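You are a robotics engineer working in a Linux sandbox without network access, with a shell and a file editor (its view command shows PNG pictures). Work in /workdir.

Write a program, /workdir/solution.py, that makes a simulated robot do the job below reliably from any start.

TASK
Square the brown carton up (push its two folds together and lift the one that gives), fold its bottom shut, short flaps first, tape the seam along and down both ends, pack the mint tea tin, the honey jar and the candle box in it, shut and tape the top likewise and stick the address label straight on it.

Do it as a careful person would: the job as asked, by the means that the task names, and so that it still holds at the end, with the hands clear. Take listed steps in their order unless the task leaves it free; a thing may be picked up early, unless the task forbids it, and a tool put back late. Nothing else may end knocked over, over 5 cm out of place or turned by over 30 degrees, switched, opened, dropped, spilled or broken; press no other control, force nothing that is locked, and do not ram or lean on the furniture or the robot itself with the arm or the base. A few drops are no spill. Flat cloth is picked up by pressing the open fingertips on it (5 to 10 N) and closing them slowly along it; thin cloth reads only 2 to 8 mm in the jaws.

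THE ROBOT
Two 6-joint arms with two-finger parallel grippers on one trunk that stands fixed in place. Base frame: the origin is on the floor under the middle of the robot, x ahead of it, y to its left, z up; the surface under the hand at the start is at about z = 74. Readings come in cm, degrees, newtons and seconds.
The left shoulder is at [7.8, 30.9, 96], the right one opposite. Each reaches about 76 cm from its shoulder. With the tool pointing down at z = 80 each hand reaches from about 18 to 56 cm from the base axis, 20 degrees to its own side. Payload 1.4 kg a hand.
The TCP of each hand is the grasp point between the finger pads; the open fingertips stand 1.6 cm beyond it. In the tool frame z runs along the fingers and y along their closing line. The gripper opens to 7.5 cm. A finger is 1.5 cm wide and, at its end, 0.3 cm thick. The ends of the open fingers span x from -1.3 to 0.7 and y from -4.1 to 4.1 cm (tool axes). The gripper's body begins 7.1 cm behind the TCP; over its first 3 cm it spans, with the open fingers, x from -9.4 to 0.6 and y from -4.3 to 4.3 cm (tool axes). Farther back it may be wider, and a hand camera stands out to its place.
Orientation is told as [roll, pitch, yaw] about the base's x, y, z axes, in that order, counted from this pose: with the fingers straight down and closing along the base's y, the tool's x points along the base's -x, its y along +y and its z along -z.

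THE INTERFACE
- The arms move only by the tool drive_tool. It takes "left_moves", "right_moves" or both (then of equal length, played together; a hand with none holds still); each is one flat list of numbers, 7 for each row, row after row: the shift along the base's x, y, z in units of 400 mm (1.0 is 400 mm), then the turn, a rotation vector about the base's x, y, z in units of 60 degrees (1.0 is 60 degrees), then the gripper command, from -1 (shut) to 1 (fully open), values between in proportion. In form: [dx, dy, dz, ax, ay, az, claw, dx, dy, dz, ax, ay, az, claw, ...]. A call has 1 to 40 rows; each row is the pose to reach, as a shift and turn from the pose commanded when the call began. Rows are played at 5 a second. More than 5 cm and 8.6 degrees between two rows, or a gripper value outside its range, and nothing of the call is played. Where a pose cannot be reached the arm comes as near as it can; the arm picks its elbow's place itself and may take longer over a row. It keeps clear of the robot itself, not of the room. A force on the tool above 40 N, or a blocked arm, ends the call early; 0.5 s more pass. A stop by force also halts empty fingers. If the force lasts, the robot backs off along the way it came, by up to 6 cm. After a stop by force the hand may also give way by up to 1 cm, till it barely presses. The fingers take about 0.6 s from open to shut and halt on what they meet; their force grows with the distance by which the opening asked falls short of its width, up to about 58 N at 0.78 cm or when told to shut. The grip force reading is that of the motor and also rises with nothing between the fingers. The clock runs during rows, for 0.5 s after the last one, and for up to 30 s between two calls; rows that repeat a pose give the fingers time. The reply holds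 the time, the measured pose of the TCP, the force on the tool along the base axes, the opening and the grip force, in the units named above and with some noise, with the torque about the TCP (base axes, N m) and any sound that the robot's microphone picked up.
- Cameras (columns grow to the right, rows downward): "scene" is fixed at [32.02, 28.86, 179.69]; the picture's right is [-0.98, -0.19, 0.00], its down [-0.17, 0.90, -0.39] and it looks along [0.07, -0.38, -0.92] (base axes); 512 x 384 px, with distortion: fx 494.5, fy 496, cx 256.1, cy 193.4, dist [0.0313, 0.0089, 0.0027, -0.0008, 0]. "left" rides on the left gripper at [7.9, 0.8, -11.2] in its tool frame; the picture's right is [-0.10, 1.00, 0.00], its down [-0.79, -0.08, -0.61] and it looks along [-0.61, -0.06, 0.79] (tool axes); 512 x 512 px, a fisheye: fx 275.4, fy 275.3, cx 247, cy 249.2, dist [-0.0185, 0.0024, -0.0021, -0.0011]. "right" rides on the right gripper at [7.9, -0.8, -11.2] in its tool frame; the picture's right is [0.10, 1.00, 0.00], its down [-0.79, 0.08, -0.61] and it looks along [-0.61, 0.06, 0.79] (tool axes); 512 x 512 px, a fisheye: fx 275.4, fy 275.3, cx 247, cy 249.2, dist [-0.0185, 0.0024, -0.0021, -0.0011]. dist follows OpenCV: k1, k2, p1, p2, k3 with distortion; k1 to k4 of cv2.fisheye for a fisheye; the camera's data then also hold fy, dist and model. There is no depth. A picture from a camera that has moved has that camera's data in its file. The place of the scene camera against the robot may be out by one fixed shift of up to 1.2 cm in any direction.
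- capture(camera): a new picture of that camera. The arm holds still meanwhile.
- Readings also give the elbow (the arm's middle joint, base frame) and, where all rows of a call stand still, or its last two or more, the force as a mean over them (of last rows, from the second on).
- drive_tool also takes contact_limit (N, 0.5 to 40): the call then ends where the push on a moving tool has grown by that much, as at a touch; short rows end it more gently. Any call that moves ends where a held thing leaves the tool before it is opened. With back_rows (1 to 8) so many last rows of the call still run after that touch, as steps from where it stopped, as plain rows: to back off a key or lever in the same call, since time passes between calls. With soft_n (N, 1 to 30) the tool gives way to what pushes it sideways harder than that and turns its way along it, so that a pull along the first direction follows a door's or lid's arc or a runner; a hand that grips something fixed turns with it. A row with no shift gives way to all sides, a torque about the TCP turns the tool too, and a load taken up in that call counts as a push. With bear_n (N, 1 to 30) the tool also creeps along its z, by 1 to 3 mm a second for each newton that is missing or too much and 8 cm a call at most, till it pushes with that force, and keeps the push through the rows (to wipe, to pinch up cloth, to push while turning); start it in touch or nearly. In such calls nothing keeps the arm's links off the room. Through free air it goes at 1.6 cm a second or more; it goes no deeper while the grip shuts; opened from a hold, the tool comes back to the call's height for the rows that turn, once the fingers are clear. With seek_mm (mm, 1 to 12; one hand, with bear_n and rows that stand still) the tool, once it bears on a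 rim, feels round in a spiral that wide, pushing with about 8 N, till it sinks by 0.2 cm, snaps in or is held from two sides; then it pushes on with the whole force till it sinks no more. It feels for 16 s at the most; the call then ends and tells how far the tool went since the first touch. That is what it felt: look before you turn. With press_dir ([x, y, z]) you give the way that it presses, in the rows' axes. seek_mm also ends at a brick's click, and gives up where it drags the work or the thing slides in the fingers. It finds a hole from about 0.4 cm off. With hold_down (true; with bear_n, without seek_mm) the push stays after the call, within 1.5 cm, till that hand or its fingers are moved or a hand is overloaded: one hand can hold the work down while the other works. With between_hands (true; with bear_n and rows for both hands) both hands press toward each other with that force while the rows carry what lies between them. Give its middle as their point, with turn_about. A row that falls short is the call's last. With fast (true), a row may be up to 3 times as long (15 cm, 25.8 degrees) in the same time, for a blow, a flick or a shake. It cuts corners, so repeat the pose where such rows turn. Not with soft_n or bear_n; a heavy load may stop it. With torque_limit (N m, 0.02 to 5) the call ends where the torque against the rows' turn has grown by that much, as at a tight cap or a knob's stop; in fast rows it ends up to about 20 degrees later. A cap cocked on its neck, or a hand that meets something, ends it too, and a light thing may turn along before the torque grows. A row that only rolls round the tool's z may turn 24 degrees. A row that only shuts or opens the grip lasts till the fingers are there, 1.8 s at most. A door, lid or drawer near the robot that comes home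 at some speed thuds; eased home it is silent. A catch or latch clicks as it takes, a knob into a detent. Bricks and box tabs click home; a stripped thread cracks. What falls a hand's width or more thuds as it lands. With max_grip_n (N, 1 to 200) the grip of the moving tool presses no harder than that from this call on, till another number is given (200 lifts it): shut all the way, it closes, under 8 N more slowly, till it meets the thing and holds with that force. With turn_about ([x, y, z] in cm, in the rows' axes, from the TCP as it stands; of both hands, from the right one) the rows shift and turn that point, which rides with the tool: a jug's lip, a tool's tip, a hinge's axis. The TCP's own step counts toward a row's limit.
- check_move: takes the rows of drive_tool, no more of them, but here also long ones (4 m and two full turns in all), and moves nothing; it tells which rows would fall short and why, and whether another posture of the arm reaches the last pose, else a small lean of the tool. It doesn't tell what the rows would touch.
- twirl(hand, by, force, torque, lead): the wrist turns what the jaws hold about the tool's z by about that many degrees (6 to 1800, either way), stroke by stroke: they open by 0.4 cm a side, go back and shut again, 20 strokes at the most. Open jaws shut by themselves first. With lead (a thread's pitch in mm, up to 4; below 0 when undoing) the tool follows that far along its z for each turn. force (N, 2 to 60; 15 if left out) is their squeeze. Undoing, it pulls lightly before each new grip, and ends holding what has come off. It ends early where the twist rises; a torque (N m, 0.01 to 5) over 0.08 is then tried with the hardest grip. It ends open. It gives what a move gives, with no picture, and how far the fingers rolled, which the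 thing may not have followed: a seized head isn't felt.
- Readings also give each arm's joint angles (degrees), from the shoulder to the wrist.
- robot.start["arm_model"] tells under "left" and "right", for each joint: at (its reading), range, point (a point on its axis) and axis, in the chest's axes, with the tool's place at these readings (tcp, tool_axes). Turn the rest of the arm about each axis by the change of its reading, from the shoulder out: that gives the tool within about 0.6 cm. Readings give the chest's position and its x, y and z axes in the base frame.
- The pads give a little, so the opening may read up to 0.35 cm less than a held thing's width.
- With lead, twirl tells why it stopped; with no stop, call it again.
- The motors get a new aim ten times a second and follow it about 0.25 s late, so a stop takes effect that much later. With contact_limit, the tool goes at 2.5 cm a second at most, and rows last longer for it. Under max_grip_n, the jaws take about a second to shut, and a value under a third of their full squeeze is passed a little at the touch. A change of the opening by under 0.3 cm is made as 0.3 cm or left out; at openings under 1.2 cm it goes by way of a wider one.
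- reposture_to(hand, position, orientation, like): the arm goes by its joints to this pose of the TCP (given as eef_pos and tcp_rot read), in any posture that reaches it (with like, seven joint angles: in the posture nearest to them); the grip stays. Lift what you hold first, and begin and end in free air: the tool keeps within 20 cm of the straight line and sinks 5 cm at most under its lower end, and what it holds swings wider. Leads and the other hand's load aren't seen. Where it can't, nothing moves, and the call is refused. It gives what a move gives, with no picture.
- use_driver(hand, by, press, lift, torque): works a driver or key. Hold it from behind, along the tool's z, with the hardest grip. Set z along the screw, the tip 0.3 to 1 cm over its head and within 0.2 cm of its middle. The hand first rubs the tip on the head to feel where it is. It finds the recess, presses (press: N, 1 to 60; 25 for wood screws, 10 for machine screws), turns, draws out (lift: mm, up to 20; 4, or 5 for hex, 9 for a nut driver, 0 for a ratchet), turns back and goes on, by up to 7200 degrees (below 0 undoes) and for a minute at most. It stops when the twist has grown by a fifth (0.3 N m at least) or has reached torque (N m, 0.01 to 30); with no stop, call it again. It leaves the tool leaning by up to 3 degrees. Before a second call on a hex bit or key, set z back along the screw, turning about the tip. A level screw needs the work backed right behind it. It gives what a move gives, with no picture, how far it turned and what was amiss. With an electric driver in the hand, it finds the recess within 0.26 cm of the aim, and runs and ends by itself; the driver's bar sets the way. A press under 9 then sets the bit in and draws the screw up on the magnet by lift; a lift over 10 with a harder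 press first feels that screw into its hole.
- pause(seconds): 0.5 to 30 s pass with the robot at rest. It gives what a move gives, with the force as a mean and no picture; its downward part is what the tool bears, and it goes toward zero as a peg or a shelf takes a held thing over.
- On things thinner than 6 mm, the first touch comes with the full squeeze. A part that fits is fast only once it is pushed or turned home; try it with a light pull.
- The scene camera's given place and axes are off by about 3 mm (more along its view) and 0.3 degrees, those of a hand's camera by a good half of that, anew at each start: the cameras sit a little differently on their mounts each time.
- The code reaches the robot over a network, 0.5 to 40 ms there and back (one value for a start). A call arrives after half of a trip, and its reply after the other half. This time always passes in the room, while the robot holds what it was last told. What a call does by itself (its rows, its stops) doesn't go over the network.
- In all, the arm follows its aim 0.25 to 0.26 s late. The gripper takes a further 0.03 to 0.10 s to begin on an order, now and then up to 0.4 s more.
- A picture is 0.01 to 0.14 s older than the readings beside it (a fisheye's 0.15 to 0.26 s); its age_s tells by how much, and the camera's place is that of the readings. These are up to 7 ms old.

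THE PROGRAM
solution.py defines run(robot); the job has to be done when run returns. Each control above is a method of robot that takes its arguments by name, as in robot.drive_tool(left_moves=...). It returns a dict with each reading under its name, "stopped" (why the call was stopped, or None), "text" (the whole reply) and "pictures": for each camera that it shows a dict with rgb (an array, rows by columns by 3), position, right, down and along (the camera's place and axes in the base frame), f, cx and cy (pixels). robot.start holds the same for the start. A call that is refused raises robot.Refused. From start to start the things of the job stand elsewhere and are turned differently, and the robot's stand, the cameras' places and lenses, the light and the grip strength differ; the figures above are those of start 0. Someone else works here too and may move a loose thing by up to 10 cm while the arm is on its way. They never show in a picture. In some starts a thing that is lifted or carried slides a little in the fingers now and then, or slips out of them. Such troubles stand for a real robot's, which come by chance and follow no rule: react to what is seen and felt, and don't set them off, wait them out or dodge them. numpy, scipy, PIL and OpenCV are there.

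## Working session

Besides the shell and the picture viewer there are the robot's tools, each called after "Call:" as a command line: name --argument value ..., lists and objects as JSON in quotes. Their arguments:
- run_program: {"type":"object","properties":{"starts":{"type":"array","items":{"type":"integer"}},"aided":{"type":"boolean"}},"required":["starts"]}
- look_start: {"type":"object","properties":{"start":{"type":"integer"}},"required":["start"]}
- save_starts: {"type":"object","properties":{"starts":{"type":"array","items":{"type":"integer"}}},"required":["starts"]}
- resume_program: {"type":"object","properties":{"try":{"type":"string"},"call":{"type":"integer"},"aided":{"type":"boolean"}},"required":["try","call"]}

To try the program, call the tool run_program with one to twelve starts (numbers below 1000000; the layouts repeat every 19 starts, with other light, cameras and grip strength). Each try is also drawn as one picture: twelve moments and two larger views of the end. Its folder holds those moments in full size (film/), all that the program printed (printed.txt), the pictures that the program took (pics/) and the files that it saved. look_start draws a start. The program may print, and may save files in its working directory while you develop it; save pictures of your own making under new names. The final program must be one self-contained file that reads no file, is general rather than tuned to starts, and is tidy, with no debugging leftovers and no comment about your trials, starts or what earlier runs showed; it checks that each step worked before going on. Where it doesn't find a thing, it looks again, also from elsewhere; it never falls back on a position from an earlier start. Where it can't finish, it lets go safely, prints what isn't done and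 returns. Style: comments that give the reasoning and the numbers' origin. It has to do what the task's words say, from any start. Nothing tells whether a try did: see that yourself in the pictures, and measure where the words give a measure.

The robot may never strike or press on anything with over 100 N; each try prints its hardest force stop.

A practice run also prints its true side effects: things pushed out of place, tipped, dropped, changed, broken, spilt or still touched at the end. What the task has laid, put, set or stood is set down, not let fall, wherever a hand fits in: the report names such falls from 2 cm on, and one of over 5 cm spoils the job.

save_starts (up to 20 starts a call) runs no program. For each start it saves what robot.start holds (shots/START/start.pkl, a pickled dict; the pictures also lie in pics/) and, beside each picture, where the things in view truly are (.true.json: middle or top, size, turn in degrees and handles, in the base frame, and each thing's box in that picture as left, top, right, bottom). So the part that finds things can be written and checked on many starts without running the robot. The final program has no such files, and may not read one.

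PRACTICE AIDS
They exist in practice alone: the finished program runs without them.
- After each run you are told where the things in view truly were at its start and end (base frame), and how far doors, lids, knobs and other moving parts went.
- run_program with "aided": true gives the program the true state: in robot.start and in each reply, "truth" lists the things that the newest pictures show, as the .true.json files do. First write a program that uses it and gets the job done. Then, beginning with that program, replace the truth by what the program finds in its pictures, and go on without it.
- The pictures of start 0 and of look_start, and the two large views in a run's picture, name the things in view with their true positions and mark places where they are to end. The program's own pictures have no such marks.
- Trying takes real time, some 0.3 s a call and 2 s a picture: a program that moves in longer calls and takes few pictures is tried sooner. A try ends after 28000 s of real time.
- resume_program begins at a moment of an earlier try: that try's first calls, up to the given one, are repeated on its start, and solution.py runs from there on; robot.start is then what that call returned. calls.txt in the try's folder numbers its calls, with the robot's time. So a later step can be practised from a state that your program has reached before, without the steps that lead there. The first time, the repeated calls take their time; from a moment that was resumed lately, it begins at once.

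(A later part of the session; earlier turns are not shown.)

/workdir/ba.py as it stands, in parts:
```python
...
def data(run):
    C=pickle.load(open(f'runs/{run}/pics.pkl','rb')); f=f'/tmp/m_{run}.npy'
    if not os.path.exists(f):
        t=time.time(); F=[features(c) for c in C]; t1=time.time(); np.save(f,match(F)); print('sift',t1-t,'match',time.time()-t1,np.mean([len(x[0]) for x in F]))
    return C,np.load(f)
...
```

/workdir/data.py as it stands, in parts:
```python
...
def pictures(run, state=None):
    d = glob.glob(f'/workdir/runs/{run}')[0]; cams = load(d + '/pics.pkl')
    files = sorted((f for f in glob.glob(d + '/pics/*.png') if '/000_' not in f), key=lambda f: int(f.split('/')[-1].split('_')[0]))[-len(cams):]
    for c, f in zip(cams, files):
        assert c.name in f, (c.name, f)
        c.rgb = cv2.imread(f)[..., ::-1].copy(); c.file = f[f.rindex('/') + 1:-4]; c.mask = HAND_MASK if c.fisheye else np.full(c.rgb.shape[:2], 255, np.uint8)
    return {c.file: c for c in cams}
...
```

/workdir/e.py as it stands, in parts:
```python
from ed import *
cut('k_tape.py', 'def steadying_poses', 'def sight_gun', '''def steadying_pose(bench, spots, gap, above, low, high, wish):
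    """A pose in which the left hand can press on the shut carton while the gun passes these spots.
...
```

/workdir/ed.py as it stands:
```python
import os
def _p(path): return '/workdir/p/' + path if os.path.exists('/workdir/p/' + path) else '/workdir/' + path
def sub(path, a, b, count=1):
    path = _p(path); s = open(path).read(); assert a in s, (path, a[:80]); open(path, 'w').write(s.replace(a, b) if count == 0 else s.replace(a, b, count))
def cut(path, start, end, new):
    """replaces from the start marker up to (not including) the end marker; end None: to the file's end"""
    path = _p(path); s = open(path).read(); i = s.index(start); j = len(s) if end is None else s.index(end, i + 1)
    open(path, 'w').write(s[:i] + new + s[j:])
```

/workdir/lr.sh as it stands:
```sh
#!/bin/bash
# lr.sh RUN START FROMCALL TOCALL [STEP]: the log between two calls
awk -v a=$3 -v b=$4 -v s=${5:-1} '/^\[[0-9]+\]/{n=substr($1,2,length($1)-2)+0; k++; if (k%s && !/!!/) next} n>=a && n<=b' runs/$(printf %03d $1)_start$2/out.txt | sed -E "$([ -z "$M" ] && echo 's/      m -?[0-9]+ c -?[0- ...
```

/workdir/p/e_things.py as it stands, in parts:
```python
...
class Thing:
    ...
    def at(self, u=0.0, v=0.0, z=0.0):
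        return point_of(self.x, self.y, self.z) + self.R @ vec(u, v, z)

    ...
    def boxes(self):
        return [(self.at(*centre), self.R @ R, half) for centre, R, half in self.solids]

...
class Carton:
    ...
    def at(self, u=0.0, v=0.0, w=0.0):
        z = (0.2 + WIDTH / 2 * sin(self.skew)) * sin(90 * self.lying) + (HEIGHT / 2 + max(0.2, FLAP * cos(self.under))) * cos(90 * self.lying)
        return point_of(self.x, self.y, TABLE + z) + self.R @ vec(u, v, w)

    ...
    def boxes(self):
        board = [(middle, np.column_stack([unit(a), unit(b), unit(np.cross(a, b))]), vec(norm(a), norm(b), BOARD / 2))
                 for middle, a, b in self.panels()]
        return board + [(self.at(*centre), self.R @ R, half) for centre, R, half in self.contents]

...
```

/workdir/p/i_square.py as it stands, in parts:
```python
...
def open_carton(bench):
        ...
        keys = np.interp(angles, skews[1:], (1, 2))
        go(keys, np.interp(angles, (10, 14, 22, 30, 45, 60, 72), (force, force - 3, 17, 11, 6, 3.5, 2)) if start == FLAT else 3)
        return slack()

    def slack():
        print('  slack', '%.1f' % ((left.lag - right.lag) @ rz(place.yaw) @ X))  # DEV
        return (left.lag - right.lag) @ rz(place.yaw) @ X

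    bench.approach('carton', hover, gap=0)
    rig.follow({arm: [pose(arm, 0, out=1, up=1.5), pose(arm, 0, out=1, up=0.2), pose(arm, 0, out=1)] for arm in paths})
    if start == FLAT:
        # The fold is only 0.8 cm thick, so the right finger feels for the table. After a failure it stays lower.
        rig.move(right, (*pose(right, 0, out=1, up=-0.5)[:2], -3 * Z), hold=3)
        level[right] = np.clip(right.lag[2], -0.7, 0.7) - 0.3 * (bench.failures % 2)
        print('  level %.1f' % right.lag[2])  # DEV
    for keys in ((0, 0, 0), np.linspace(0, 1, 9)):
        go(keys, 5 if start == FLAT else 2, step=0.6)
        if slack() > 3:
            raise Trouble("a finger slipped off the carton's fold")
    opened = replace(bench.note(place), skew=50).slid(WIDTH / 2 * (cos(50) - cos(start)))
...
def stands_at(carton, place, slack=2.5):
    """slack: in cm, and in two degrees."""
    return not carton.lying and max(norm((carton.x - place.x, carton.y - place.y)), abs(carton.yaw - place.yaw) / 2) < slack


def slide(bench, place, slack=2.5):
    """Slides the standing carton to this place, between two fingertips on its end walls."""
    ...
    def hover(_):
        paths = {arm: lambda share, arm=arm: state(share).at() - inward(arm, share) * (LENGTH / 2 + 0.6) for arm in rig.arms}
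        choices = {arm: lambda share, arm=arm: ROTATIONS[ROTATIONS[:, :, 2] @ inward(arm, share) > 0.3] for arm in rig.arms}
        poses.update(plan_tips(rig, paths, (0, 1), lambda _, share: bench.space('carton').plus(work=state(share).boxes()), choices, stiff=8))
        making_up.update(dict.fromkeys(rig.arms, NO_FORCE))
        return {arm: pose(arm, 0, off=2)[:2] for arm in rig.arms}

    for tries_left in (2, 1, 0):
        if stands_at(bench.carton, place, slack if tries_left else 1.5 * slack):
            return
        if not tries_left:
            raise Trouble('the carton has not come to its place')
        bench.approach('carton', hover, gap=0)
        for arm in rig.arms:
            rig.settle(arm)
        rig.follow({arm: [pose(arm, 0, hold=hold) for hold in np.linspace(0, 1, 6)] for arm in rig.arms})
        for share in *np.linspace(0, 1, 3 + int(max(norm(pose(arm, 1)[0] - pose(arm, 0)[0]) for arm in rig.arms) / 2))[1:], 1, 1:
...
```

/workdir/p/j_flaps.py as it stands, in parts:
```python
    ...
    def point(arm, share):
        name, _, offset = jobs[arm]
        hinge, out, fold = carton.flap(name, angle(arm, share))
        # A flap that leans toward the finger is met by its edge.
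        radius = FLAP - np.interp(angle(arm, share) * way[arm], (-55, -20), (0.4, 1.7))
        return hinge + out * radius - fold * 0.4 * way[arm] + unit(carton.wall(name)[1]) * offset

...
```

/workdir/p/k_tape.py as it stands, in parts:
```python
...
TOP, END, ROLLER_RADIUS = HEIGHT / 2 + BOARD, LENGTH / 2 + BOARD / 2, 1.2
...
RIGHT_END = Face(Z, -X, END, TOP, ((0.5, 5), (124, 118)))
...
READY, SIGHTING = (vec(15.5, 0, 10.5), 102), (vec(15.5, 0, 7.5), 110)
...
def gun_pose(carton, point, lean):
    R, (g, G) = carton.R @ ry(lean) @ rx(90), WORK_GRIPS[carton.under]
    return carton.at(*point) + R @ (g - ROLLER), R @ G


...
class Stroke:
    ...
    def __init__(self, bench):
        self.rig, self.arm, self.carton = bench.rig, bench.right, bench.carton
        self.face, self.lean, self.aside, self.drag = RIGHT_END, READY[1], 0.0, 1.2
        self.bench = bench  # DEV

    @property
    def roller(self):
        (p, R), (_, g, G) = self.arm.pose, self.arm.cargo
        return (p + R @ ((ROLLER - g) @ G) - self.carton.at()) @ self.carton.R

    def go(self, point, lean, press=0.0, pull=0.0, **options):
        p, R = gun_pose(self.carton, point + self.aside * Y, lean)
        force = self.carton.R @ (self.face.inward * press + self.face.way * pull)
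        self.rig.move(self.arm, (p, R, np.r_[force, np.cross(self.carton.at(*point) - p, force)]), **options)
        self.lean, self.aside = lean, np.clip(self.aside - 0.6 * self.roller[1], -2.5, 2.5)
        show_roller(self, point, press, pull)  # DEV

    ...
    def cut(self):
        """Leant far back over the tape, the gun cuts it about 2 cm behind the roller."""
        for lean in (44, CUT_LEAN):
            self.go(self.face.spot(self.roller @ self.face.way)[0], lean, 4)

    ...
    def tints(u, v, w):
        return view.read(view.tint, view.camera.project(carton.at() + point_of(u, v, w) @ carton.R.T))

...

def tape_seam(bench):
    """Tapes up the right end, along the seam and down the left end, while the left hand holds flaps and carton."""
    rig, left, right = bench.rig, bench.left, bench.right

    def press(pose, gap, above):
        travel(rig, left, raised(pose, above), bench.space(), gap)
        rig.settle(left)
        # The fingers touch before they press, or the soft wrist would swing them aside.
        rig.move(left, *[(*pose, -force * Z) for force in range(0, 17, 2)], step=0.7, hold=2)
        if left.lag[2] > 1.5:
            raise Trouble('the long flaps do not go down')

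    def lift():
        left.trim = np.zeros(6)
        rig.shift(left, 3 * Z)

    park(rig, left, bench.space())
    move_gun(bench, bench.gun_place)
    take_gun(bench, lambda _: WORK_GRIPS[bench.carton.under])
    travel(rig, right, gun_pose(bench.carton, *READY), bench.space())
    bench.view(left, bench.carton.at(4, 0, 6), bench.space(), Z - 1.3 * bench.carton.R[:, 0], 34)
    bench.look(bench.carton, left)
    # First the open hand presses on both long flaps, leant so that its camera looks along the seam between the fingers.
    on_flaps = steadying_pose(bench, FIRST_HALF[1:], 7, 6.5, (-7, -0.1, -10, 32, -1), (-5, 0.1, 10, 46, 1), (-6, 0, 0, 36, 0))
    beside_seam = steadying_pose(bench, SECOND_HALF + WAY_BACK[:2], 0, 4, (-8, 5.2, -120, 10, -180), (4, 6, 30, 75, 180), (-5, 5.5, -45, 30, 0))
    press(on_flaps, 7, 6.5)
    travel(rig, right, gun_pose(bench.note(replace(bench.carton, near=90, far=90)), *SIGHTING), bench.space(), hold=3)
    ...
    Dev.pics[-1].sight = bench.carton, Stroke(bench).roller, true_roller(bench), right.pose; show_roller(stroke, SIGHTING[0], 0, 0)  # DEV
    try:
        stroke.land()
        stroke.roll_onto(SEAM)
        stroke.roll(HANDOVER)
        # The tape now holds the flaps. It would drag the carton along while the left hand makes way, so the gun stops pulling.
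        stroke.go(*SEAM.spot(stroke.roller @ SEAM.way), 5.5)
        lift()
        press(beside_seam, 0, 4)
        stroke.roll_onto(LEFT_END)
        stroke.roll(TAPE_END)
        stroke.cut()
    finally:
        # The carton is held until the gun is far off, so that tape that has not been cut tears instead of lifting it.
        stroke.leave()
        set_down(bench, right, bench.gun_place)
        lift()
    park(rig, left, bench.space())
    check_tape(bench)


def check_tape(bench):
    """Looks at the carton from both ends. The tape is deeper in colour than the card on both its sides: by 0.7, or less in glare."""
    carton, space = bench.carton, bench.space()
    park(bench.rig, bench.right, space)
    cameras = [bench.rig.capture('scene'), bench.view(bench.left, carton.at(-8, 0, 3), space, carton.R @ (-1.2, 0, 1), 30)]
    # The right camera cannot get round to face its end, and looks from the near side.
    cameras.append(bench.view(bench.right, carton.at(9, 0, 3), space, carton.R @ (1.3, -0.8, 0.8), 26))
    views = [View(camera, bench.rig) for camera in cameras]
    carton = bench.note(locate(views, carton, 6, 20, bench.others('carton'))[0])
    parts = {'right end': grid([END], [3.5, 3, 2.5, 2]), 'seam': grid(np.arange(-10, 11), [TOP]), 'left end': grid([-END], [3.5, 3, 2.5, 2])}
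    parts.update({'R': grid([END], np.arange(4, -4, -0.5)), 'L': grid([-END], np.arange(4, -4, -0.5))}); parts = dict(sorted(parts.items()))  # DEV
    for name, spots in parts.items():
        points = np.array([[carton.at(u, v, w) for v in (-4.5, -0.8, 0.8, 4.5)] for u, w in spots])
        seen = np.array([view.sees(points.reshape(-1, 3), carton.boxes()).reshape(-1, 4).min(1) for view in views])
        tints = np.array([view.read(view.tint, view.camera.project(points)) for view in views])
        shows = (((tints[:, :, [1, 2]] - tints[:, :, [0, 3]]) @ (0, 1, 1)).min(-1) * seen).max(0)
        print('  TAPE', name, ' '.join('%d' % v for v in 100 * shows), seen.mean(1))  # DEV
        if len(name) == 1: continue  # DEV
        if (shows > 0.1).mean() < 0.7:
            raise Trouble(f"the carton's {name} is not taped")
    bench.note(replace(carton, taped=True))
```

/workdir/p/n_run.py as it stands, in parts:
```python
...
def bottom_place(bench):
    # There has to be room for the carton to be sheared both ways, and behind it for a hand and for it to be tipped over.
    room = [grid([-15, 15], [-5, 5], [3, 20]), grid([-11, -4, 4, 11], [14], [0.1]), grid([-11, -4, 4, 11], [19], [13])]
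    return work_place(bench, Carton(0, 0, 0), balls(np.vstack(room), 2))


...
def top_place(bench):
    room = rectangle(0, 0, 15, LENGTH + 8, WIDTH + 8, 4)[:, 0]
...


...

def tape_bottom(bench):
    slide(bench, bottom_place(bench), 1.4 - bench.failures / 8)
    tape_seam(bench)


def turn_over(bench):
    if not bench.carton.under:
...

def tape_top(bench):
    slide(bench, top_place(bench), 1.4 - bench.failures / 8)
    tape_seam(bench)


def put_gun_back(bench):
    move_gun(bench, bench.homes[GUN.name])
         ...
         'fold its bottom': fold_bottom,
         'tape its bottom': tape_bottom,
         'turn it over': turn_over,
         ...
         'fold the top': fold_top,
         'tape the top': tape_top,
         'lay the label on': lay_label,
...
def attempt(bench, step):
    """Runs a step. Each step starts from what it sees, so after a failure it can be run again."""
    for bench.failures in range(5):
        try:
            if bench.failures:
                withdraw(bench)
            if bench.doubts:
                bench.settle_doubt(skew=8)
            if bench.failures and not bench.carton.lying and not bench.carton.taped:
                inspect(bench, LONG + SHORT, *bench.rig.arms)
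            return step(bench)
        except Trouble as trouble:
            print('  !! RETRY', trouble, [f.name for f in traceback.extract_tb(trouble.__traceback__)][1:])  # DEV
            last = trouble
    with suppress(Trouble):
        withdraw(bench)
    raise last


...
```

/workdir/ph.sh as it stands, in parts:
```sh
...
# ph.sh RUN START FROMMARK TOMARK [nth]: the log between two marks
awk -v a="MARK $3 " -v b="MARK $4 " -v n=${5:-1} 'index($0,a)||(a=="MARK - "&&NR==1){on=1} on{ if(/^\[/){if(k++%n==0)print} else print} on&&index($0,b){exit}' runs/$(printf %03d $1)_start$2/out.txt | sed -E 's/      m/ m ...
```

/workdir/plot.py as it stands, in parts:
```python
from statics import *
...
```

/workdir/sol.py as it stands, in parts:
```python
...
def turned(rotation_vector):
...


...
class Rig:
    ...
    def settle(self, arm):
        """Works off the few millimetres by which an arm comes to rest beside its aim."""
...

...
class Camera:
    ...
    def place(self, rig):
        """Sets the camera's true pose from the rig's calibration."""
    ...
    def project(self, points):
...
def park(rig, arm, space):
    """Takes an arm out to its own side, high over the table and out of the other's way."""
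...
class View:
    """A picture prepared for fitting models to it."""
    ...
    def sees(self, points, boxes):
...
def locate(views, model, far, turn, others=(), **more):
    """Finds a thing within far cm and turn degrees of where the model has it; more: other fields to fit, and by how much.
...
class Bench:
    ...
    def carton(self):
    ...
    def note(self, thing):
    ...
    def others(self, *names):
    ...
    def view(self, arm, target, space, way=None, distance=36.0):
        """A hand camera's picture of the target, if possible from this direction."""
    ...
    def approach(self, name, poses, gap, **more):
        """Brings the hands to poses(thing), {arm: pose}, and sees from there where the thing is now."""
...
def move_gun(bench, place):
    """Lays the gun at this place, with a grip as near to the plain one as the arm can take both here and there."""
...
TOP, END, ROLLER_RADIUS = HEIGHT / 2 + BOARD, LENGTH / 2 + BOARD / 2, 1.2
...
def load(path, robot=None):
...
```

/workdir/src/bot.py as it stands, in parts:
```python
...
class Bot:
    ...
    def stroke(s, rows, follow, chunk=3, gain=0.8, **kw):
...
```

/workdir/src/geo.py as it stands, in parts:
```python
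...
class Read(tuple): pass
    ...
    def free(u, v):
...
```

View /workdir/v/a.png

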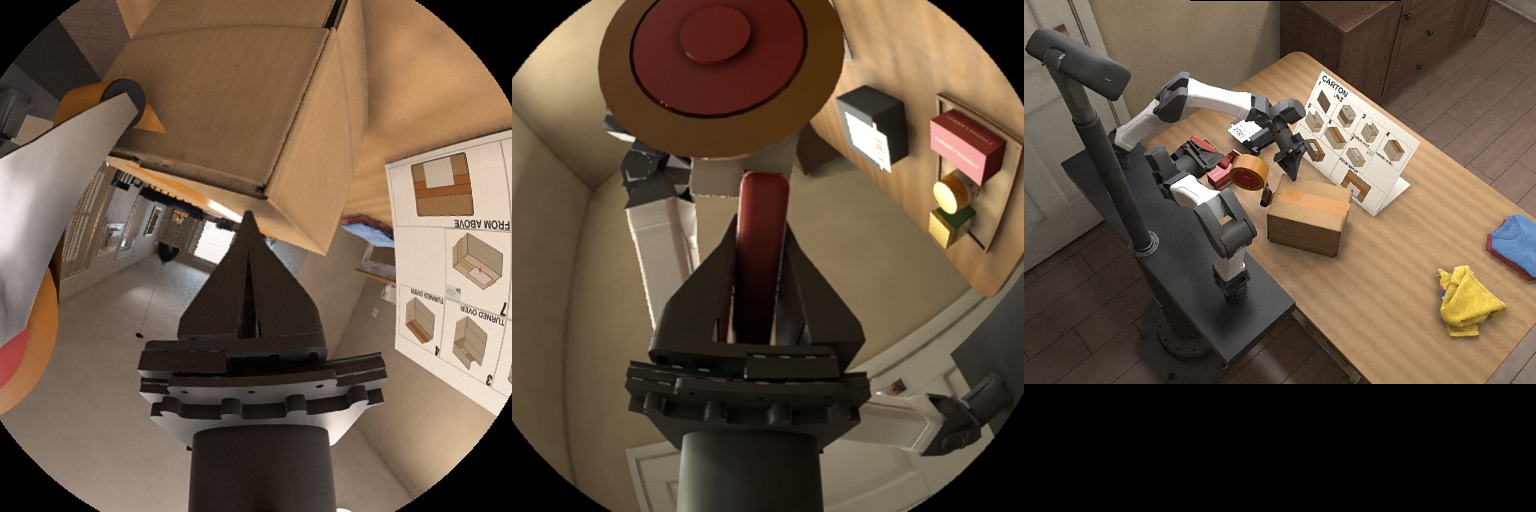

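```bash
cd /workdir; cat data.py | head -60; cat > e4.py <<'E'
from plot import *
import data
b=load('runs/112_start37/state_tape.pkl')[0]
P=data.pictures('112_start37')[-3:]
out=[]
for c in P:
    c.place(b.rig); v=View(c,b.rig); im=(c.rgb*(0.5+0.5*v.free[...,None])).astype(np.uint8).copy()
    pts=np.array([b.carton.at(u,vv,TOP) for u in range(-10,11) for vv in (-4.5,-0.8,0.8,4.5)])
    for p,s in zip(c.project(pts),v.sees(pts,b.carton.boxes())): cv2.circle(im,tuple(np.int32(p)),1,(0,255,0) if s else (255,0,0),-1)
    out.append(np.pad(im,((0,512-len(im)),(0,0),(0,0)))); print(c.name,c.p)
cv2.imwrite('v/a.png',np.hstack(out)[...,::-1]); print(b.carton)
E
python3 e4.py; sed -n 95,174p p/e_things.py
```

```text
from sol import *
import glob, json
def rundir(n): return f'/workdir/runs/{79 if n < 10 else 80:03d}_start{n}'
def calib(n): return load(f'/workdir/cal/{n}.pkl')
def show(ims, cols, path='v/a.png', scale=1):
    ims = [np.clip(i, 0, 255).astype(np.uint8) for i in ims]; ims = [np.dstack([i] * 3) if i.ndim == 2 else i for i in ims]
    h, w = max(i.shape[0] for i in ims), max(i.shape[1] for i in ims); rows = -(-len(ims) // cols); out = np.zeros((rows * h, cols * w, 3), np.uint8)
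    for k, i in enumerate(ims): out[k // cols * h:k // cols * h + i.shape[0], k % cols * w:k % cols * w + i.shape[1]] = i
    if scale != 1: out = cv2.resize(out, None, fx=scale, fy=scale, interpolation=cv2.INTER_AREA if scale < 1 else cv2.INTER_CUBIC)
    cv2.imwrite(path, out[..., ::-1])
def pictures(run, state=None):
    d = glob.glob(f'/workdir/runs/{run}')[0]; cams = load(d + '/pics.pkl')
    files = sorted((f for f in glob.glob(d + '/pics/*.png') if '/000_' not in f), key=lambda f: int(f.split('/')[-1].split('_')[0]))[-len(cams):]
    for c, f in zip(cams, files):
        assert c.name in f, (c.name, f)
        c.rgb = cv2.imread(f)[..., ::-1].copy(); c.file = f[f.rindex('/') + 1:-4]; c.mask = HAND_MASK if c.fisheye else np.full(c.rgb.shape[:2], 255, np.uint8)
    return {c.file: c for c in cams}
def dots(im, c, pts, col=(0, 255, 0), k=1):
    for p in c.project(pts): cv2.circle(im, tuple(int(v) for v in (p + 0.5) * k), 2, col, -1)
    return im
# The hinges are left to the walls, and the corners to the long walls.
CARTON_MARKS = np.array([(panel, s, t, 1) for panel in range(12) for t in (1, -1)[:1 + (panel < 4)]
                         for s in np.linspace(-0.85, 0.85, 5 if panel % 4 < 2 else 7)]
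                        + [(panel, s, t, 2) for panel in range(2, 12) for s in (1, -1) for t in (-0.6, 0, 0.6)])


@dataclass
class Carton:
    """u runs to its right end, v to its far wall and w to the end that is up. Lying, that end faces the robot.

    Its place and angles may be given by arrays, for as many cartons at once.
    """
    x: float
    y: float
    yaw: float
    skew: float = 90       # the angle between its walls
    left: float = 0        # the flaps at the end that is up: 0 in line with their walls and 90 shut
    right: float = 0
    near: float = 0
    far: float = 0
    under: float = 0       # all flaps at the other end
    lying: float = 0       # 1 on its near wall, 0 on its end, and between these while it is turned
    taped: bool = False    # whether the end that is up is taped shut
    contents: tuple = ()   # boxes that fill what is packed, in its own frame
    name = 'carton'
    spots = {}

    @property
    def R(self):
        return rz(self.yaw) @ rx(90 * self.lying)

    def at(self, u=0.0, v=0.0, w=0.0):
        z = (0.2 + WIDTH / 2 * sin(self.skew)) * sin(90 * self.lying) + (HEIGHT / 2 + max(0.2, FLAP * cos(self.under))) * cos(90 * self.lying)
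        return point_of(self.x, self.y, TABLE + z) + self.R @ vec(u, v, w)

    def slid(self, u):
        return replace(self, x=self.x + u * cos(self.yaw), y=self.y + u * sin(self.yaw))

    def wall(self, name):
        """The middle of a wall, half its length as a vector, and its inward normal."""
        R = self.R
        along, across = R[..., 0] * LENGTH / 2, apply(R, rz(self.skew)[..., 0]) * WIDTH / 2
        side = -1 if name in ('left', 'near') else 1
        if name in SHORT:
            return self.at() + side * along, across, side * unit(np.cross(R[..., 2], across))
        return self.at() + side * across, along, -side * R[..., 1]

    def flap(self, name, angle, end=1):
        """The middle of a flap's hinge, the flap's direction from there, and the direction in which it folds."""
        middle, _, inward = self.wall(name)
        up, angle = end * self.R[..., 2], np.asarray(angle)[..., None]
        # The short flaps fold in under the long ones, so their hinges lie a board's thickness lower.
        return middle + up * (HEIGHT / 2 - 0.4 * (name in SHORT)), up * cos(angle) + inward * sin(angle), inward * cos(angle) - up * sin(angle)

    def panels(self):
        """The walls, the upper flaps and the other flaps, each as its middle and half of each of its sides."""
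        walls, flaps = [], {1: [], -1: []}
        for name in SHORT + LONG:
            middle, along, _ = self.wall(name)
            walls += [middle, along, self.R[..., 2] * (HEIGHT / 2 - 0.4 * (name in SHORT))]
            for end, angle in ((1, getattr(self, name)), (-1, self.under)):
                hinge, out, _ = self.flap(name, angle, end)
                flaps[end] += [hinge + out * FLAP / 2, along - unit(along) * 0.2, out * FLAP / 2]
        vectors = np.stack(np.broadcast_arrays(*walls, *flaps[1], *flaps[-1]), -2)
        return vectors.reshape(*vectors.shape[:-2], 12, 3, 3)

    def boxes(self):
        board = [(middle, np.column_stack([unit(a), unit(b), unit(np.cross(a, b))]), vec(norm(a), norm(b), BOARD / 2))
                 for middle, a, b in self.panels()]
        return board + [(self.at(*centre), self.R @ R, half) for centre, R, half in self.contents]

    def edges(self, pick=slice(None)):
        panel, s, t, way = CARTON_MARKS[pick].T
        panels, panel = self.panels(), panel.astype(int)
        points = panels[..., panel, 0, :] + s[:, None] * panels[..., panel, 1, :] + t[:, None] * panels[..., panel, 2, :]
        return points, unit(panels)[..., panel, way.astype(int), :]


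def boxes_of(things):
    return [solid for thing in things for solid in thing.boxes()]Traceback (most recent call last):
  File "/workdir/e4.py", line 4, in <module>
    P=data.pictures('112_start37')[-3:]
      ~~~~~~~~~~~~~~~~~~~~~~~~~~~~^^^^^
KeyError: slice(-3, None, None)
```

View /workdir/v/a.png

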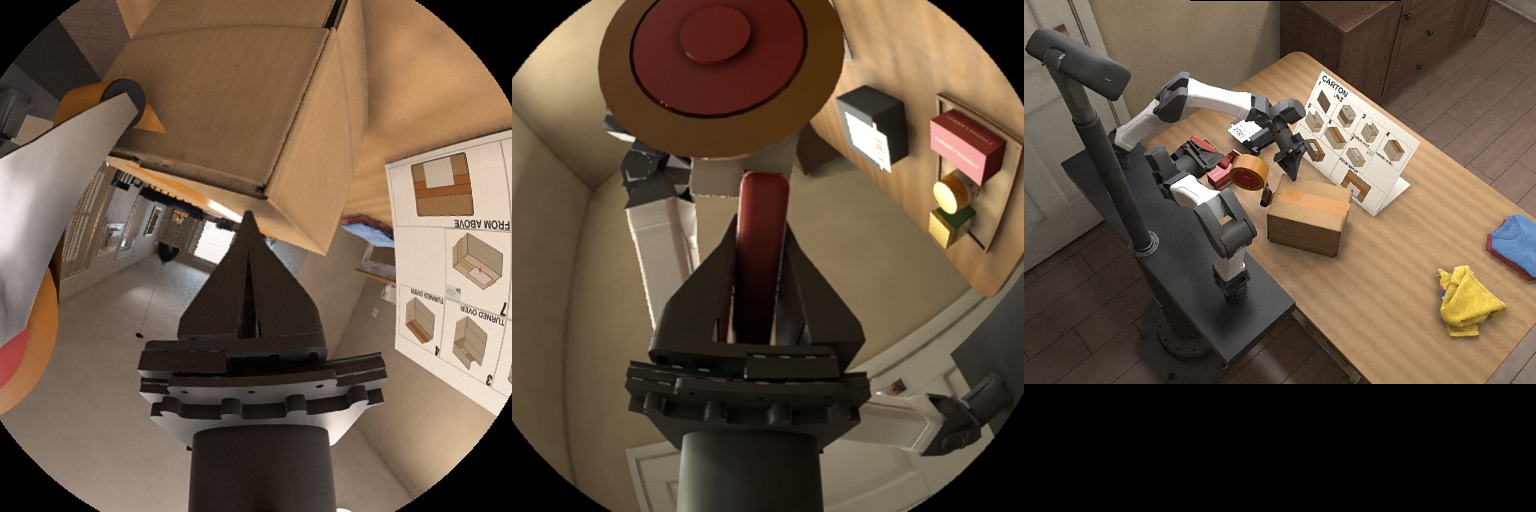

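```bash
cd /workdir; sed -i "s/P=data.pictures('112_start37')\[-3:\]/P=list(data.pictures('112_start37').values())[-3:]/" e4.py; python3 e4.py
```

```text
scene [-23.5 -79.7 218.5]
left [ 23.4   2.9 108.3]
right [ 35.3 -48.4 104.2]
Carton(x=np.float64(38.59509049519389), y=np.float64(-24.624385065698426), yaw=np.float64(-58.267391266598175), skew=np.float64(88.89417757417029), left=np.float64(91.5), right=np.float64(97.5), near=90, far=90, under=0, lying=0, taped=True, contents=())
```

View /workdir/v/a.png

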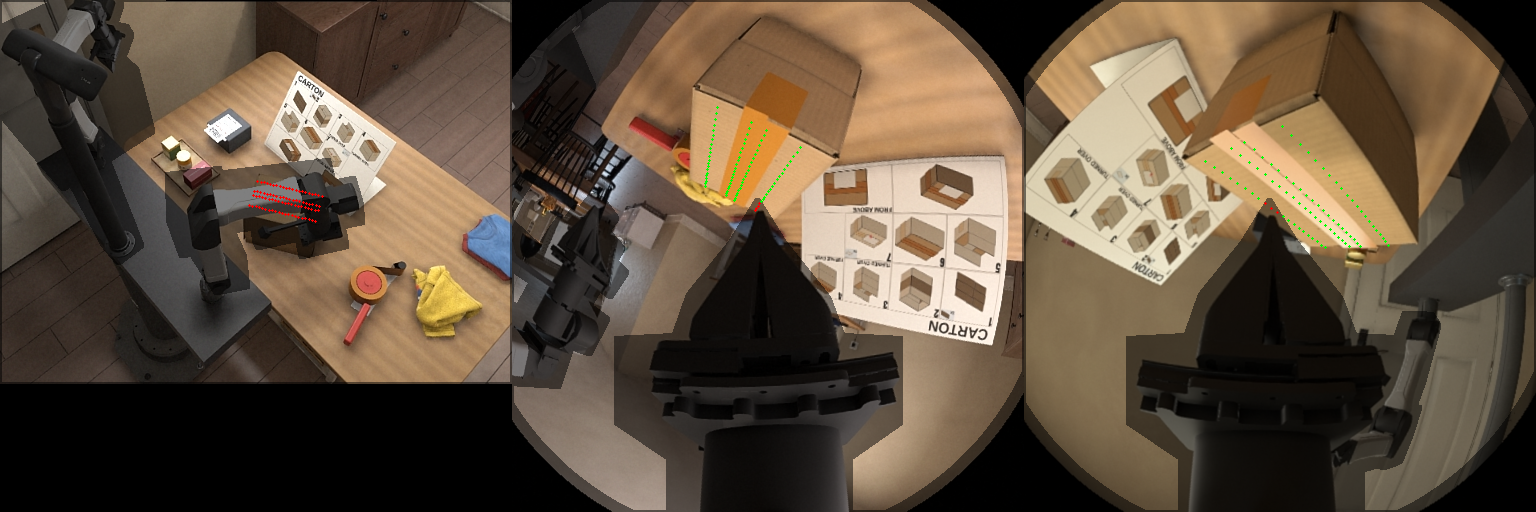

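```bash
cd /workdir; W=175 ./lr.sh 111 37 676 745 | grep -v "^\[6[0-9][0-9]\] [lr] [^|]*| [0-9l-r][^|]*$" | sed -E 's/[lr]b=9[0-9] //g; s/th=8[789] //; s/ t90//; s/ 86.4//' | tail -n 36
```

```text
[682] l 32.5 -14.0 105.2 e -0.4 -0.3 -0.1 | Bb=90 ft=2 33.3 -29.3 y-57
  LOOK carton 38.8 -25.0 -56.9 skew 89 moved 0.3 0.1 0.5 score 0.42 err -0.1 -0.4 0.0 0.1
  FLAPS near 68 (0.33) | true Bb=90 ft=2 33.3 -29.3 y-57
  FLAPS far 92 (0.28) | true Bb=90 ft=2 33.3 -29.3 y-57
  FLAPS left 86 (0.10) | true Bb=90 ft=2 33.3 -29.3 y-57
  FLAPS right 98 (0.06) | true Bb=90 ft=2 33.3 -29.3 y-57
  place carton 37.9 -24.8 -60.4 cost 6.3
  tips left cost 0 [[-0.3, -0.94, -0.17], [-0.3, -0.94, -0.17]]
  tips right cost 0 [[0.35, 0.68, -0.64], [0.35, 0.68, -0.64]]
  tips left cost 0 [[-0.3, -0.94, -0.17], [-0.3, -0.94, -0.17]]
  tips right cost 0 [[0.35, 0.68, -0.64], [0.35, 0.68, -0.64]]
[689] l 31.6 -13.4 e -0.0 0.1 -0.3 | Bb=90 ft=2 33.3 -29.3 86.4 y-57
  LOOK carton 39.3 -24.9 -54.5 skew 89 moved 0.4 0.1 2.4 score 0.35 err 0.4 -0.3 0.0 2.5
[700] l 31.6 -13.4 e -0.0 0.1 -0.3 | Bb=90 33.3 -29.3 86.4 y-57
[702] r 46.0 -36.6 e 0.1 0.0 -0.1 | Bb=90 33.3 -29.3 86.4 y-57
[704] l 32.7 -15.3 e -0.3 0.1 -0.1 | r 45.8 -34.5 86.4 e 0.3 -0.7 -0.1 | Bb=90 33.6 -29.4 86.4 y-58
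[706] l 32.6 -15.0 e -0.1 0.0 0.1 | r 45.0 -34.7 86.4 e 0.4 -0.8 -0.2 | Bb=90 33.3 -29.4 86.4 y-58
[708] l 32.5 -14.8 e -0.4 0.1 -0.0 | r 44.2 -34.9 86.4 e 0.3 -0.6 -0.0 | Bb=90 32.8 -29.0 86.6 y-59
[710] l 32.4 -14.5 e -0.4 0.2 -0.2 | r 43.4 -35.0 86.4 e 0.2 -0.5 -0.2 | Bb=90 32.2 -28.6 86.7 y-61
[712] l 32.4 -14.5 e -0.2 0.3 -0.2 | r 43.4 -35.0 86.4 e 0.2 -0.5 -0.2 | Bb=90 32.1 -28.5 86.7 y-62
[714] l 32.4 -14.5 e -0.2 0.3 -0.2 | r 43.4 -35.0 86.4 e 0.2 -0.5 -0.2 | Bb=90 32.0 -28.5 86.7 y-62
[716] l 31.5 -12.8 e -0.1 -0.1 0.4 | r 44.4 -36.8 86.4 e -0.1 -0.2 -0.1 | Bb=90 31.8 -28.5 86.4 y-63
[718] l 30.8 -11.5 103.4 e 0.4 0.1 0.2 | Bb=90 31.8 -28.5 y-63
[721] r 31.7 -34.4 98.7 e -0.1 -0.0 -0.1 | Bb=90 31.8 -28.5 y-63
  LOOK carton 37.7 -25.2 -62.9 skew 89 moved -0.3 -0.4 -2.5 score 0.44 err -0.1 -0.6 0.0 0.1
[725] l 33.6 40.9 102.7 e 0.1 0.1 -0.0 | Bb=90 31.8 -28.5 y-63
[727] l 27.0 45.4 103.1 e -0.1 0.1 0.2 | Bb=90 31.8 -28.5 y-63
[729] r 34.5 -61.4 82.4 e -0.1 -0.1 0.1 | Bb=90 31.8 -28.5 y-63
  LOOK tape gun 39.2 -58.6 15.9  moved 0.0 -0.1 1.8 score 0.63 err -0.2 -0.8 0.0 0.9
[733] r 34.7 -61.7 77.9 e -0.3 0.2 -0.2 | Bb=90 31.8 -28.5 y-63
[735] r 34.6 -61.7 77.9 e -0.1 -0.2 -0.1 | Bb=90 31.8 -28.5 y-63
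[737] r 34.6 -61.7 77.9 e -0.1 -0.1 -0.2 | Bb=90 31.8 -28.5 y-63
[739] r 34.6 -61.7 77.9 e -0.1 -0.1 -0.2 | Bb=90 31.8 -28.5 y-63
[741] r 34.6 -61.7 74.9 e 0.0 -0.2 0.3 | Bb=90 31.8 -28.5 y-63
[743] r 34.6 -61.7 74.9 e 0.0 0.0 0.2 gap 2.18 | Bb=90 31.8 -28.5 y-63
[745] r 34.6 -61.7 80.9 e 0.3 -0.0 0.3 gap 2.18 | Bb=90 31.8 -28.5 y-63
```

```bash
cd /workdir; python3 - <<'E'
from ed import *
cut('k_tape.py','def check_tape(bench):','    parts = {','''def check_tape(bench):
    """Looks at the carton from above and from both ends. The tape is deeper in colour than the card beside it, or glares."""
    carton, space = replace(bench.carton, near=90, far=90), bench.space()
    park(bench.rig, bench.right, space)
    # The right camera cannot get round to face its end, and looks from the near side.
    looks = (bench.left, 3, (0, 0, 1), 30), (bench.left, -8, (-1.2, 0, 1), 30), (bench.right, 9, (1.3, -0.8, 0.8), 26)
    views = [View(bench.view(arm, carton.at(u, 0, 3), space, carton.R @ way, far), bench.rig) for arm, u, way, far in looks]
    carton = locate(views, carton, 6, 20, bench.others('carton'))[0]
''')
cut('k_tape.py','        shows = (((tints','        print(','''        shows = (((tints[:, :, [1, 2]] - tints[:, :, [0, 3]]) @ [(0, 0.7), (1, 0), (1, 0)]).min(2).max(2) * seen).max(0)
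''')
sub('k_tape.py','if (shows > 0.1).mean() < 0.7:','if (shows < 0.1).sum() > 1:')
sub('k_tape.py','''    park(rig, left, bench.space())
    move_gun(bench, bench.gun_place)
''','''    if bench.failures:
        with suppress(Trouble):
            return check_tape(bench)
    slide(bench, place, 1.4 - bench.failures / 8)
    park(rig, left, bench.space())
    move_gun(bench, bench.gun_place)
''')
sub('k_tape.py','def tape_seam(bench):','def tape_seam(bench, place):')
sub('k_tape.py','''        press(beside_seam, 0, 4)
''','''        press(beside_seam, 0, 4)
        # Tape only sticks within 1.4 cm of the seam, and this far from the sighting the arm may be out to either side.
        stroke.veer = (0, 0.8, -0.6, 1.4, 0.4)[bench.failures]
''')
sub('k_tape.py','''        self.face, self.lean, self.aside, self.drag = RIGHT_END, READY[1], 0.0, 1.2
''','''        self.face, self.lean, self.aside, self.drag = RIGHT_END, READY[1], 0.0, 1.2
        self.veer = 0.0      # how far the roller is to be beside the seam at the left end
''')
sub('k_tape.py','''        p, R = gun_pose(self.carton, point + self.aside * Y, lean)
''','''        track = self.veer * np.clip(-point[0] / END, 0, 1)
        p, R = gun_pose(self.carton, point + (track + self.aside) * Y, lean)
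''')
sub('k_tape.py','np.clip(self.aside - 0.6 * self.roller[1], -2.5, 2.5)','np.clip(self.aside + 0.6 * (track - self.roller[1]), -2.5, 2.5)')
sub('n_run.py','''def tape_bottom(bench):
    slide(bench, bottom_place(bench), 1.4 - bench.failures / 8)
    tape_seam(bench)


''','')
sub('n_run.py','''def tape_top(bench):
    slide(bench, top_place(bench), 1.4 - bench.failures / 8)
    tape_seam(bench)


''','')
sub('n_run.py',"tape_bottom,","lambda bench: tape_seam(bench, bottom_place(bench)),")
sub('n_run.py',"tape_top,","lambda bench: tape_seam(bench, top_place(bench)),")
sub('i_square.py',"slack if tries_left else 1.5 * slack","slack if tries_left else slack + 1.2")
sub('i_square.py','''        bench.approach('carton', hover, gap=0)
        for arm in rig.arms:
            rig.settle(arm)
''','''        # From beside its ends the cameras see whether the carton has been moved, but not exactly how it is turned.
        known = bench.carton
        if stands_at(bench.approach('carton', hover, gap=0), known, 1.5):
            bench.note(known)
        for arm in rig.arms:
            rig.settle(arm)
''')
E
grep -ah SIGHT runs/11[012]_start*/out.txt | awk '{printf "%s ", $NF}'; echo; cat p/j_flaps.py p/l_pack.py
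```

```text
0.58 0.57 0.41 0.61 0.70 0.59 0.58 0.62 0.63 0.63 0.66 0.65 0.62 0.60 0.61 0.61 
# ---------------------------------------------------------------- the flaps

# The force near a flap's edge after 0, 15, 30 and 45 degrees of bend. A long crease that is new is stiff until it breaks.
SHORT_CREASE, LONG_CREASE, NEW_CREASE = (0, 3.5, 3.5, 3.5), (0, 1.7, 3.3, 5), (0, 5.5, 3.5, 3.5)
HOLD = 12              # pressed down this hard, the carton stays put under those forces: the table's friction is 0.4


def rest_angle(held):
    """Where a flap comes to rest after it has been held at this angle for some seconds, as measured."""
    return 0.62 * held - 3.5 * np.sign(held)


def push_flaps(bench, jobs, holding=None, avoid=None):
    """Pushes flaps round their hinges with the fingertips, which stay there. Returns their ways back.

    jobs: {arm: (flap, angle, offset along its hinge)}. holding: the force with which the other hand presses the carton down,
    or 0 if it grips it. avoid: {arm: more boxes to keep clear of at the end}.
    """
    rig, carton = bench.rig, bench.carton
    way = {arm: np.sign(to - getattr(carton, name)) for arm, (name, to, _) in jobs.items()}

    def angle(arm, share):
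        name, to, _ = jobs[arm]
        return np.interp(share, (0, 1), (getattr(carton, name) - 18 * way[arm], to))

    def moved(arm, share):
        return max(0, (angle(arm, share) - getattr(carton, jobs[arm][0])) * way[arm])

    def state(share):
        return replace(carton, **{name: getattr(carton, name) + moved(arm, share) * way[arm] for arm, (name, _, _) in jobs.items()})

    def point(arm, share):
        name, _, offset = jobs[arm]
        hinge, out, fold = carton.flap(name, angle(arm, share))
        # A flap that leans toward the finger is met by its edge.
        radius = FLAP - np.interp(angle(arm, share) * way[arm], (-55, -20), (0.4, 1.7))
        return hinge + out * radius - fold * 0.4 * way[arm] + unit(carton.wall(name)[1]) * offset

    def force(arm, share):
        name = jobs[arm][0]
        crease = SHORT_CREASE if name in SHORT else NEW_CREASE if carton.under and abs(getattr(carton, name)) < 6 else LONG_CREASE
        return carton.flap(name, angle(arm, share))[2] * way[arm] * np.interp(moved(arm, share), (0, 15, 30, 45), crease)

    def space_at(arm, share):
        return bench.space('carton').plus(work=state(share).boxes() + (avoid or {}).get(arm, []) * (share == 1))

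    span = max(abs(angle(arm, 1) - angle(arm, 0)) for arm in jobs)
    keys = np.linspace(0, 1, 2 + int(span / 40)).tolist()
    poses = plan_tips(rig, {arm: lambda share, arm=arm: point(arm, share) for arm in jobs}, keys, space_at)
    starts = {arm: backed(poses[arm](0), 2.5) for arm in jobs}
    bring(rig, {arm: start if arm.solve(*start)[1] > 1 else poses[arm](0) for arm, start in starts.items()}, bench.space(), 0)
    for arm in jobs:
        rig.settle(arm)
    # A finger that falls behind slides toward the hinge and shoves the carton away, so they go in short steps.
    shares = np.linspace(0, 1, int(span / 2.2))
    paths = {arm: [(*poses[arm](share), force(arm, share)) for share in shares] for arm in jobs}
    if holding is not None:
        paths[rig.other(arm)] = [(*rig.other(arm).goal, -force(arm, share) * (1, 1, 0) - holding * Z) for share in shares]
    rig.follow(paths, steer=list(jobs if holding else paths))
    bench.note(state(1))
    ways_back = {}
    for arm, (name, to, _) in jobs.items():
        free = np.interp(rest_angle(to) * way[arm] - 15, (angle(arm, 0) * way[arm], to * way[arm]), (0, 1))
        ways_back[arm] = [poses[arm](share) for share in np.linspace(1, free, 8)]
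    return ways_back


def let_flaps_go(bench, ways_back, names):
    """Waits until the creases have set, and takes the fingers back as the flaps spring after them."""
    bench.rig.robot.pause(seconds=8)
    for arm in ways_back:
        arm.trim = np.zeros(6)
    bench.rig.follow(ways_back)
    bench.note(replace(bench.carton, **{name: rest_angle(getattr(bench.carton, name)) for name in names}))
    for arm in ways_back:
        back_off(bench.rig, arm, bench.space(), 3)


def inspect(bench, names, *arms):
    """Looks at the carton and measures the angles of these flaps."""
    carton = bench.look(bench.carton, *arms, aim=True, skew=3)
    for name in names:
        angle, score = flap_angle(bench.views, carton, name, -75, 125)
        print(f'  FLAPS {name} {angle:.0f} ({score:.2f}) | true', flaps_text())  # DEV
        if score > 0.22 and (name in LONG or min(carton.near, carton.far) < 25):
            carton = replace(carton, **{name: angle})
    return bench.note(carton)


def bend_until(bench, names, angle, done):
    """Bends opposite flaps until done(angles) says that they stand right. Both at once, so that the light carton stays put."""
    arms = bench.rig.arms if names == SHORT else bench.rig.arms[::-1]
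    for tries_left in (3, 2, 1, 0):
        if done(vec(*[getattr(bench.carton, name) for name in names])).all():
            return
        if not tries_left:
            raise Trouble(f'the {" and ".join(names)} flaps do not stay as they are bent')
        let_flaps_go(bench, push_flaps(bench, {arm: (name, angle, 0) for arm, name in zip(arms, names)}), names)
        inspect(bench, names, *arms)


def spread_flaps(bench):
    """Bends the flaps outward, to make room for the hand."""
    for names in LONG, SHORT:
        bend_until(bench, names, -58, lambda angles: angles < -18)


def fold_short_top_flaps(bench):
    """The goods keep the left flap from being bent far enough to stay, so the left hand holds it. Returns a function that lets go."""
    rig, left, right = bench.rig, bench.left, bench.right
    covering = [replace(bench.carton, near=angle).boxes()[6] for angle in (50, 70, 90)]
    back = push_flaps(bench, {left: ('left', 100, 4.5), right: ('right', 156, 2)}, avoid={left: covering})
    rig.move(left, (*left.goal, -HOLD * Z))
    let_flaps_go(bench, {right: back[right]}, ['right'])
    if inspect(bench, ['right'], right).right < 87:
        let_flaps_go(bench, push_flaps(bench, {right: ('right', 162, 2)}, HOLD), ['right'])
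        if inspect(bench, ['right'], right).right < 85:
            raise Trouble('the right flap does not stay down')

    def let_go():
        left.trim = np.zeros(6)
        rig.move(left, backed(left.goal, 5))
        bench.note(replace(bench.carton, left=90))

    return let_go


def fold_shut(bench, fold_short_flaps):
    """Folds all four flaps. The long ones spring back halfway, and are pressed down as they are taped.

    fold_short_flaps(bench) leaves the left hand holding the carton, and returns a function that lets go.
    """
    rig, carton = bench.rig, bench.carton
    if min(carton.near, carton.far) > 35:
        return
    # Each is pushed close to the hand that holds the carton, or it swings round that hand.
    offset = -0.5 if carton.under else 2
    first, second = jobs = [(bench.right, ('near', 89, offset)), (bench.left, ('far', 89, offset - 4))]
    let_go = holding = None
    if max(carton.near, carton.far) < 25:
        if min(carton.left, carton.right) < 87:
            bend_until(bench, LONG, -35, lambda angles: angles < -3)
        let_go, holding = fold_short_flaps(bench), HOLD if carton.under else 0
    elif carton.far > carton.near:
        second, first = jobs
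    # The hand that has shut one long flap holds the carton down by it while the other is shut.
    back = push_flaps(bench, dict([first]), holding)
    rig.move(first[0], (*first[0].goal, -HOLD * Z))
    if let_go:
        let_go()
    back.update(push_flaps(bench, dict([second]), HOLD))
    let_flaps_go(bench, back, LONG)
    carton = inspect(bench, LONG, *rig.arms)
    if min(carton.near, carton.far) <= 35:
        raise Trouble('the long flaps do not stay as they are bent')
# ---------------------------------------------------------------- packing

GOODS = (TIN, JAR, CANDLES)
TRAY_FLOOR, CARTON_FLOOR = 0.6, 0.75      # above the table
# For each good: its size, the turn after which it looks the same, and the ranges of u and v for its middle in the carton.
# The right end stays free, so that the flap there can be bent in far enough to stay down.
PACKING = {TIN.name: ((5, 5, 6.8), 90, (-7.6, -7), (2.8, 4)), JAR.name: ((5, 5, 6.4), 1, (-7.5, -5.5), (-4, -2.8)),
           CANDLES.name: ((9, 4.6, 5), 180, (-0.3, 1.8), (-4, 4))}


def plan_packing(bench, arm, good):
    """The grip, in the good's frame, and the tool's pose and the good's place as it is set down in the carton."""
    size, period, u_range, v_range = PACKING[good.name]
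    size, carton = vec(*size), bench.carton
    gap, space = size[1] + 1, bench.space(good.name).beside(bench.rig.other(arm))
    shell = grid([-1, 0, 1], [-1, 0, 1], [0.3, 0.65, 1]) * size * (0.5, 0.5, 1) * ((0.8, 0.8, 1) if period == 1 else 1)

    def poses(x):
        """x: the grip's turn, lean, depth and offset; the good's turn in the carton, its two tilts and its place."""
        turn, lean, depth, offset, final, tilt_u, tilt_v, u, v = x.T
        G = rz(np.round(turn / period) * period) @ ry(lean) @ DOWN
        g = point_of(offset, 0, size[2] - depth) - G @ TIP
        final = np.round(final / min(period, 90)) * min(period, 90)
        R = carton.R @ rx(tilt_u) @ ry(tilt_v) @ rz(final)
        foot = carton.at() + point_of(u, v, 0) @ carton.R.T
        foot[:, 2] = TABLE + CARTON_FLOOR - (grid([-1, 1], [-1, 1], [0]) * size / 2 @ R.transpose(0, 2, 1))[..., 2].min(1)
        return (g, G), (foot, R), final

    def cost(x):
        (g, G), (foot, R), _ = poses(x)
        points = foot[:, None] + shell @ R.transpose(0, 2, 1)
        total = (x[:, 1] / 50) ** 2 + 2 * (2.2 - x[:, 2]) + (x[:, 3] / 2) ** 2 + (x[:, 5] ** 2 + x[:, 6] ** 2) / 100
        total += 9 * np.maximum(((points - carton.at()) @ carton.R[:, 0]).max(1) - 4, 0) ** 2
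        take, leave = (good.at(0, 0, TRAY_FLOOR) + g @ good.R.T, good.R @ G), (foot + apply(R, g), R @ G)
        total += sum(strain(arm.solve(*pose)[1]) for pose in (take, raised(take, 7), leave, raised(leave, 4))) / 2
        best = np.argsort(total)[:300]
        total[best] += 9 * np.maximum(1.2 - box_distance(points[best], space.things).min(1), 0) ** 2 - 999
        for pose, wider in (leave, 0), (raised(leave, 3), 0), (take, 1), (raised(take, 7.5), 1):
            total = posture_cost(arm, *pose, gap + wider, space, total, room=1.5, keep=200)
        return total + 999

    slack = (size[0] - 5) / 2
    x, least = search(cost, (-180, -45, 1.3, -slack, -180, -15, -15, u_range[0], v_range[0]),
                      (180, 45, 2.2, slack, 180, 15, 15, u_range[1], v_range[1]), 8000, 6)
    cost(x[None]); print('  pack', good.name, arm.name, x, '%.0f' % least)  # DEV
    if least > 100 + 30 * bench.failures:
        raise Trouble(f'the {arm.name} hand cannot set the {good.name} into the carton')
    (g, G), (foot, R), final = poses(x[None])
    place = replace(good, x=foot[0, 0], y=foot[0, 1], yaw=carton.yaw + final[0], z=TABLE + CARTON_FLOOR - TRAY_FLOOR)
    return (g[0] + TRAY_FLOOR * Z, G[0]), (foot[0] + R[0] @ g[0], R[0] @ G[0]), place


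def way_out(bench, arm, pose, up, gap, name):
    """Poses from a set-down to above the flaps. The higher the hand is, the more it may swing. up: of the good, in the tool frame."""
    stages, space = [], bench.space(name).beside(bench.rig.other(arm))
    for height in range(3, 19, 3):
        swing = RANDOM.random((400, 1)) * ((height - 3) / 15) ** 0.7
        rotations = turned(RANDOM.normal(0, 30, (400, 3)) * swing) @ pose[1]
        positions = pose[0] + Z * height + RANDOM.normal(0, (4, 4, 0), (400, 3)) * swing
        stages.append((positions, rotations, 10 * (1 - (rotations @ up)[:, 2]), space))
    return thread(arm, stages, gap, 6, 200)[0]


def put_in(bench, name):
    rig, arm = bench.rig, bench.left
    size = vec(*PACKING[name][0])
    gap, plan = size[1] + 1, []

    def grip(good):
        plan[:] = plan_packing(bench, arm, good)
        return plan[0]

    filling = grid([-1, 1], [-1, 1], [0, 0.5, 1]) * (size - 2) * (0.5, 0.5, 1) + (1 + TRAY_FLOOR) * Z
    pick_up(bench, arm, name, grip, (gap + 1, size[1] - 0.05), 20, balls(filling, 1.15), (2, filling.mean(0)))
    (_, G), leave, place = plan
    way = way_out(bench, arm, leave, G[2], gap, name)
    travel(rig, arm, way[-1], bench.space(name), upright=G[2])
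    rig.settle(arm)
    if not stands_at(bench.carton, bench.look(bench.carton, arm)):
        raise Trouble('the carton has been moved')
    rig.move(arm, *way[::-1], step=1.2)
    rig.settle(arm)
    rig.move(arm, leave, step=0.5, hold=2)
    arm.let_go()
    bench.note(place)
    rig.jaws(arm, gap)
    rig.move(arm, *way, step=1.5, hold=2)
    bench.look(place, arm, least=0.2)


def pack(bench, name, place):
    """Packs a good into the carton, which has to stand at this place. From then on the good counts as part of the carton."""
    def inside():
        u, v, _ = (bench.things[name].at() - bench.carton.at()) @ bench.carton.R
        return abs(u) < LENGTH / 2 and abs(v) < WIDTH / 2

    if bench.failures:
        bench.look(bench.things[name], bench.left, aim=True, least=0.2)
    if not inside():
        stand_up(bench, place, 4 - bench.failures / 2)
        park(bench.rig, bench.right, bench.space())
        put_in(bench, name)
    if not inside():
        raise Trouble(f'the {name} is not in the carton')
    carton = bench.carton
    filling = [((centre - carton.at()) @ carton.R, carton.R.T @ R, half) for centre, R, half in bench.things.pop(name).boxes()]
    bench.note(replace(carton, contents=(*carton.contents, *filling)))
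```

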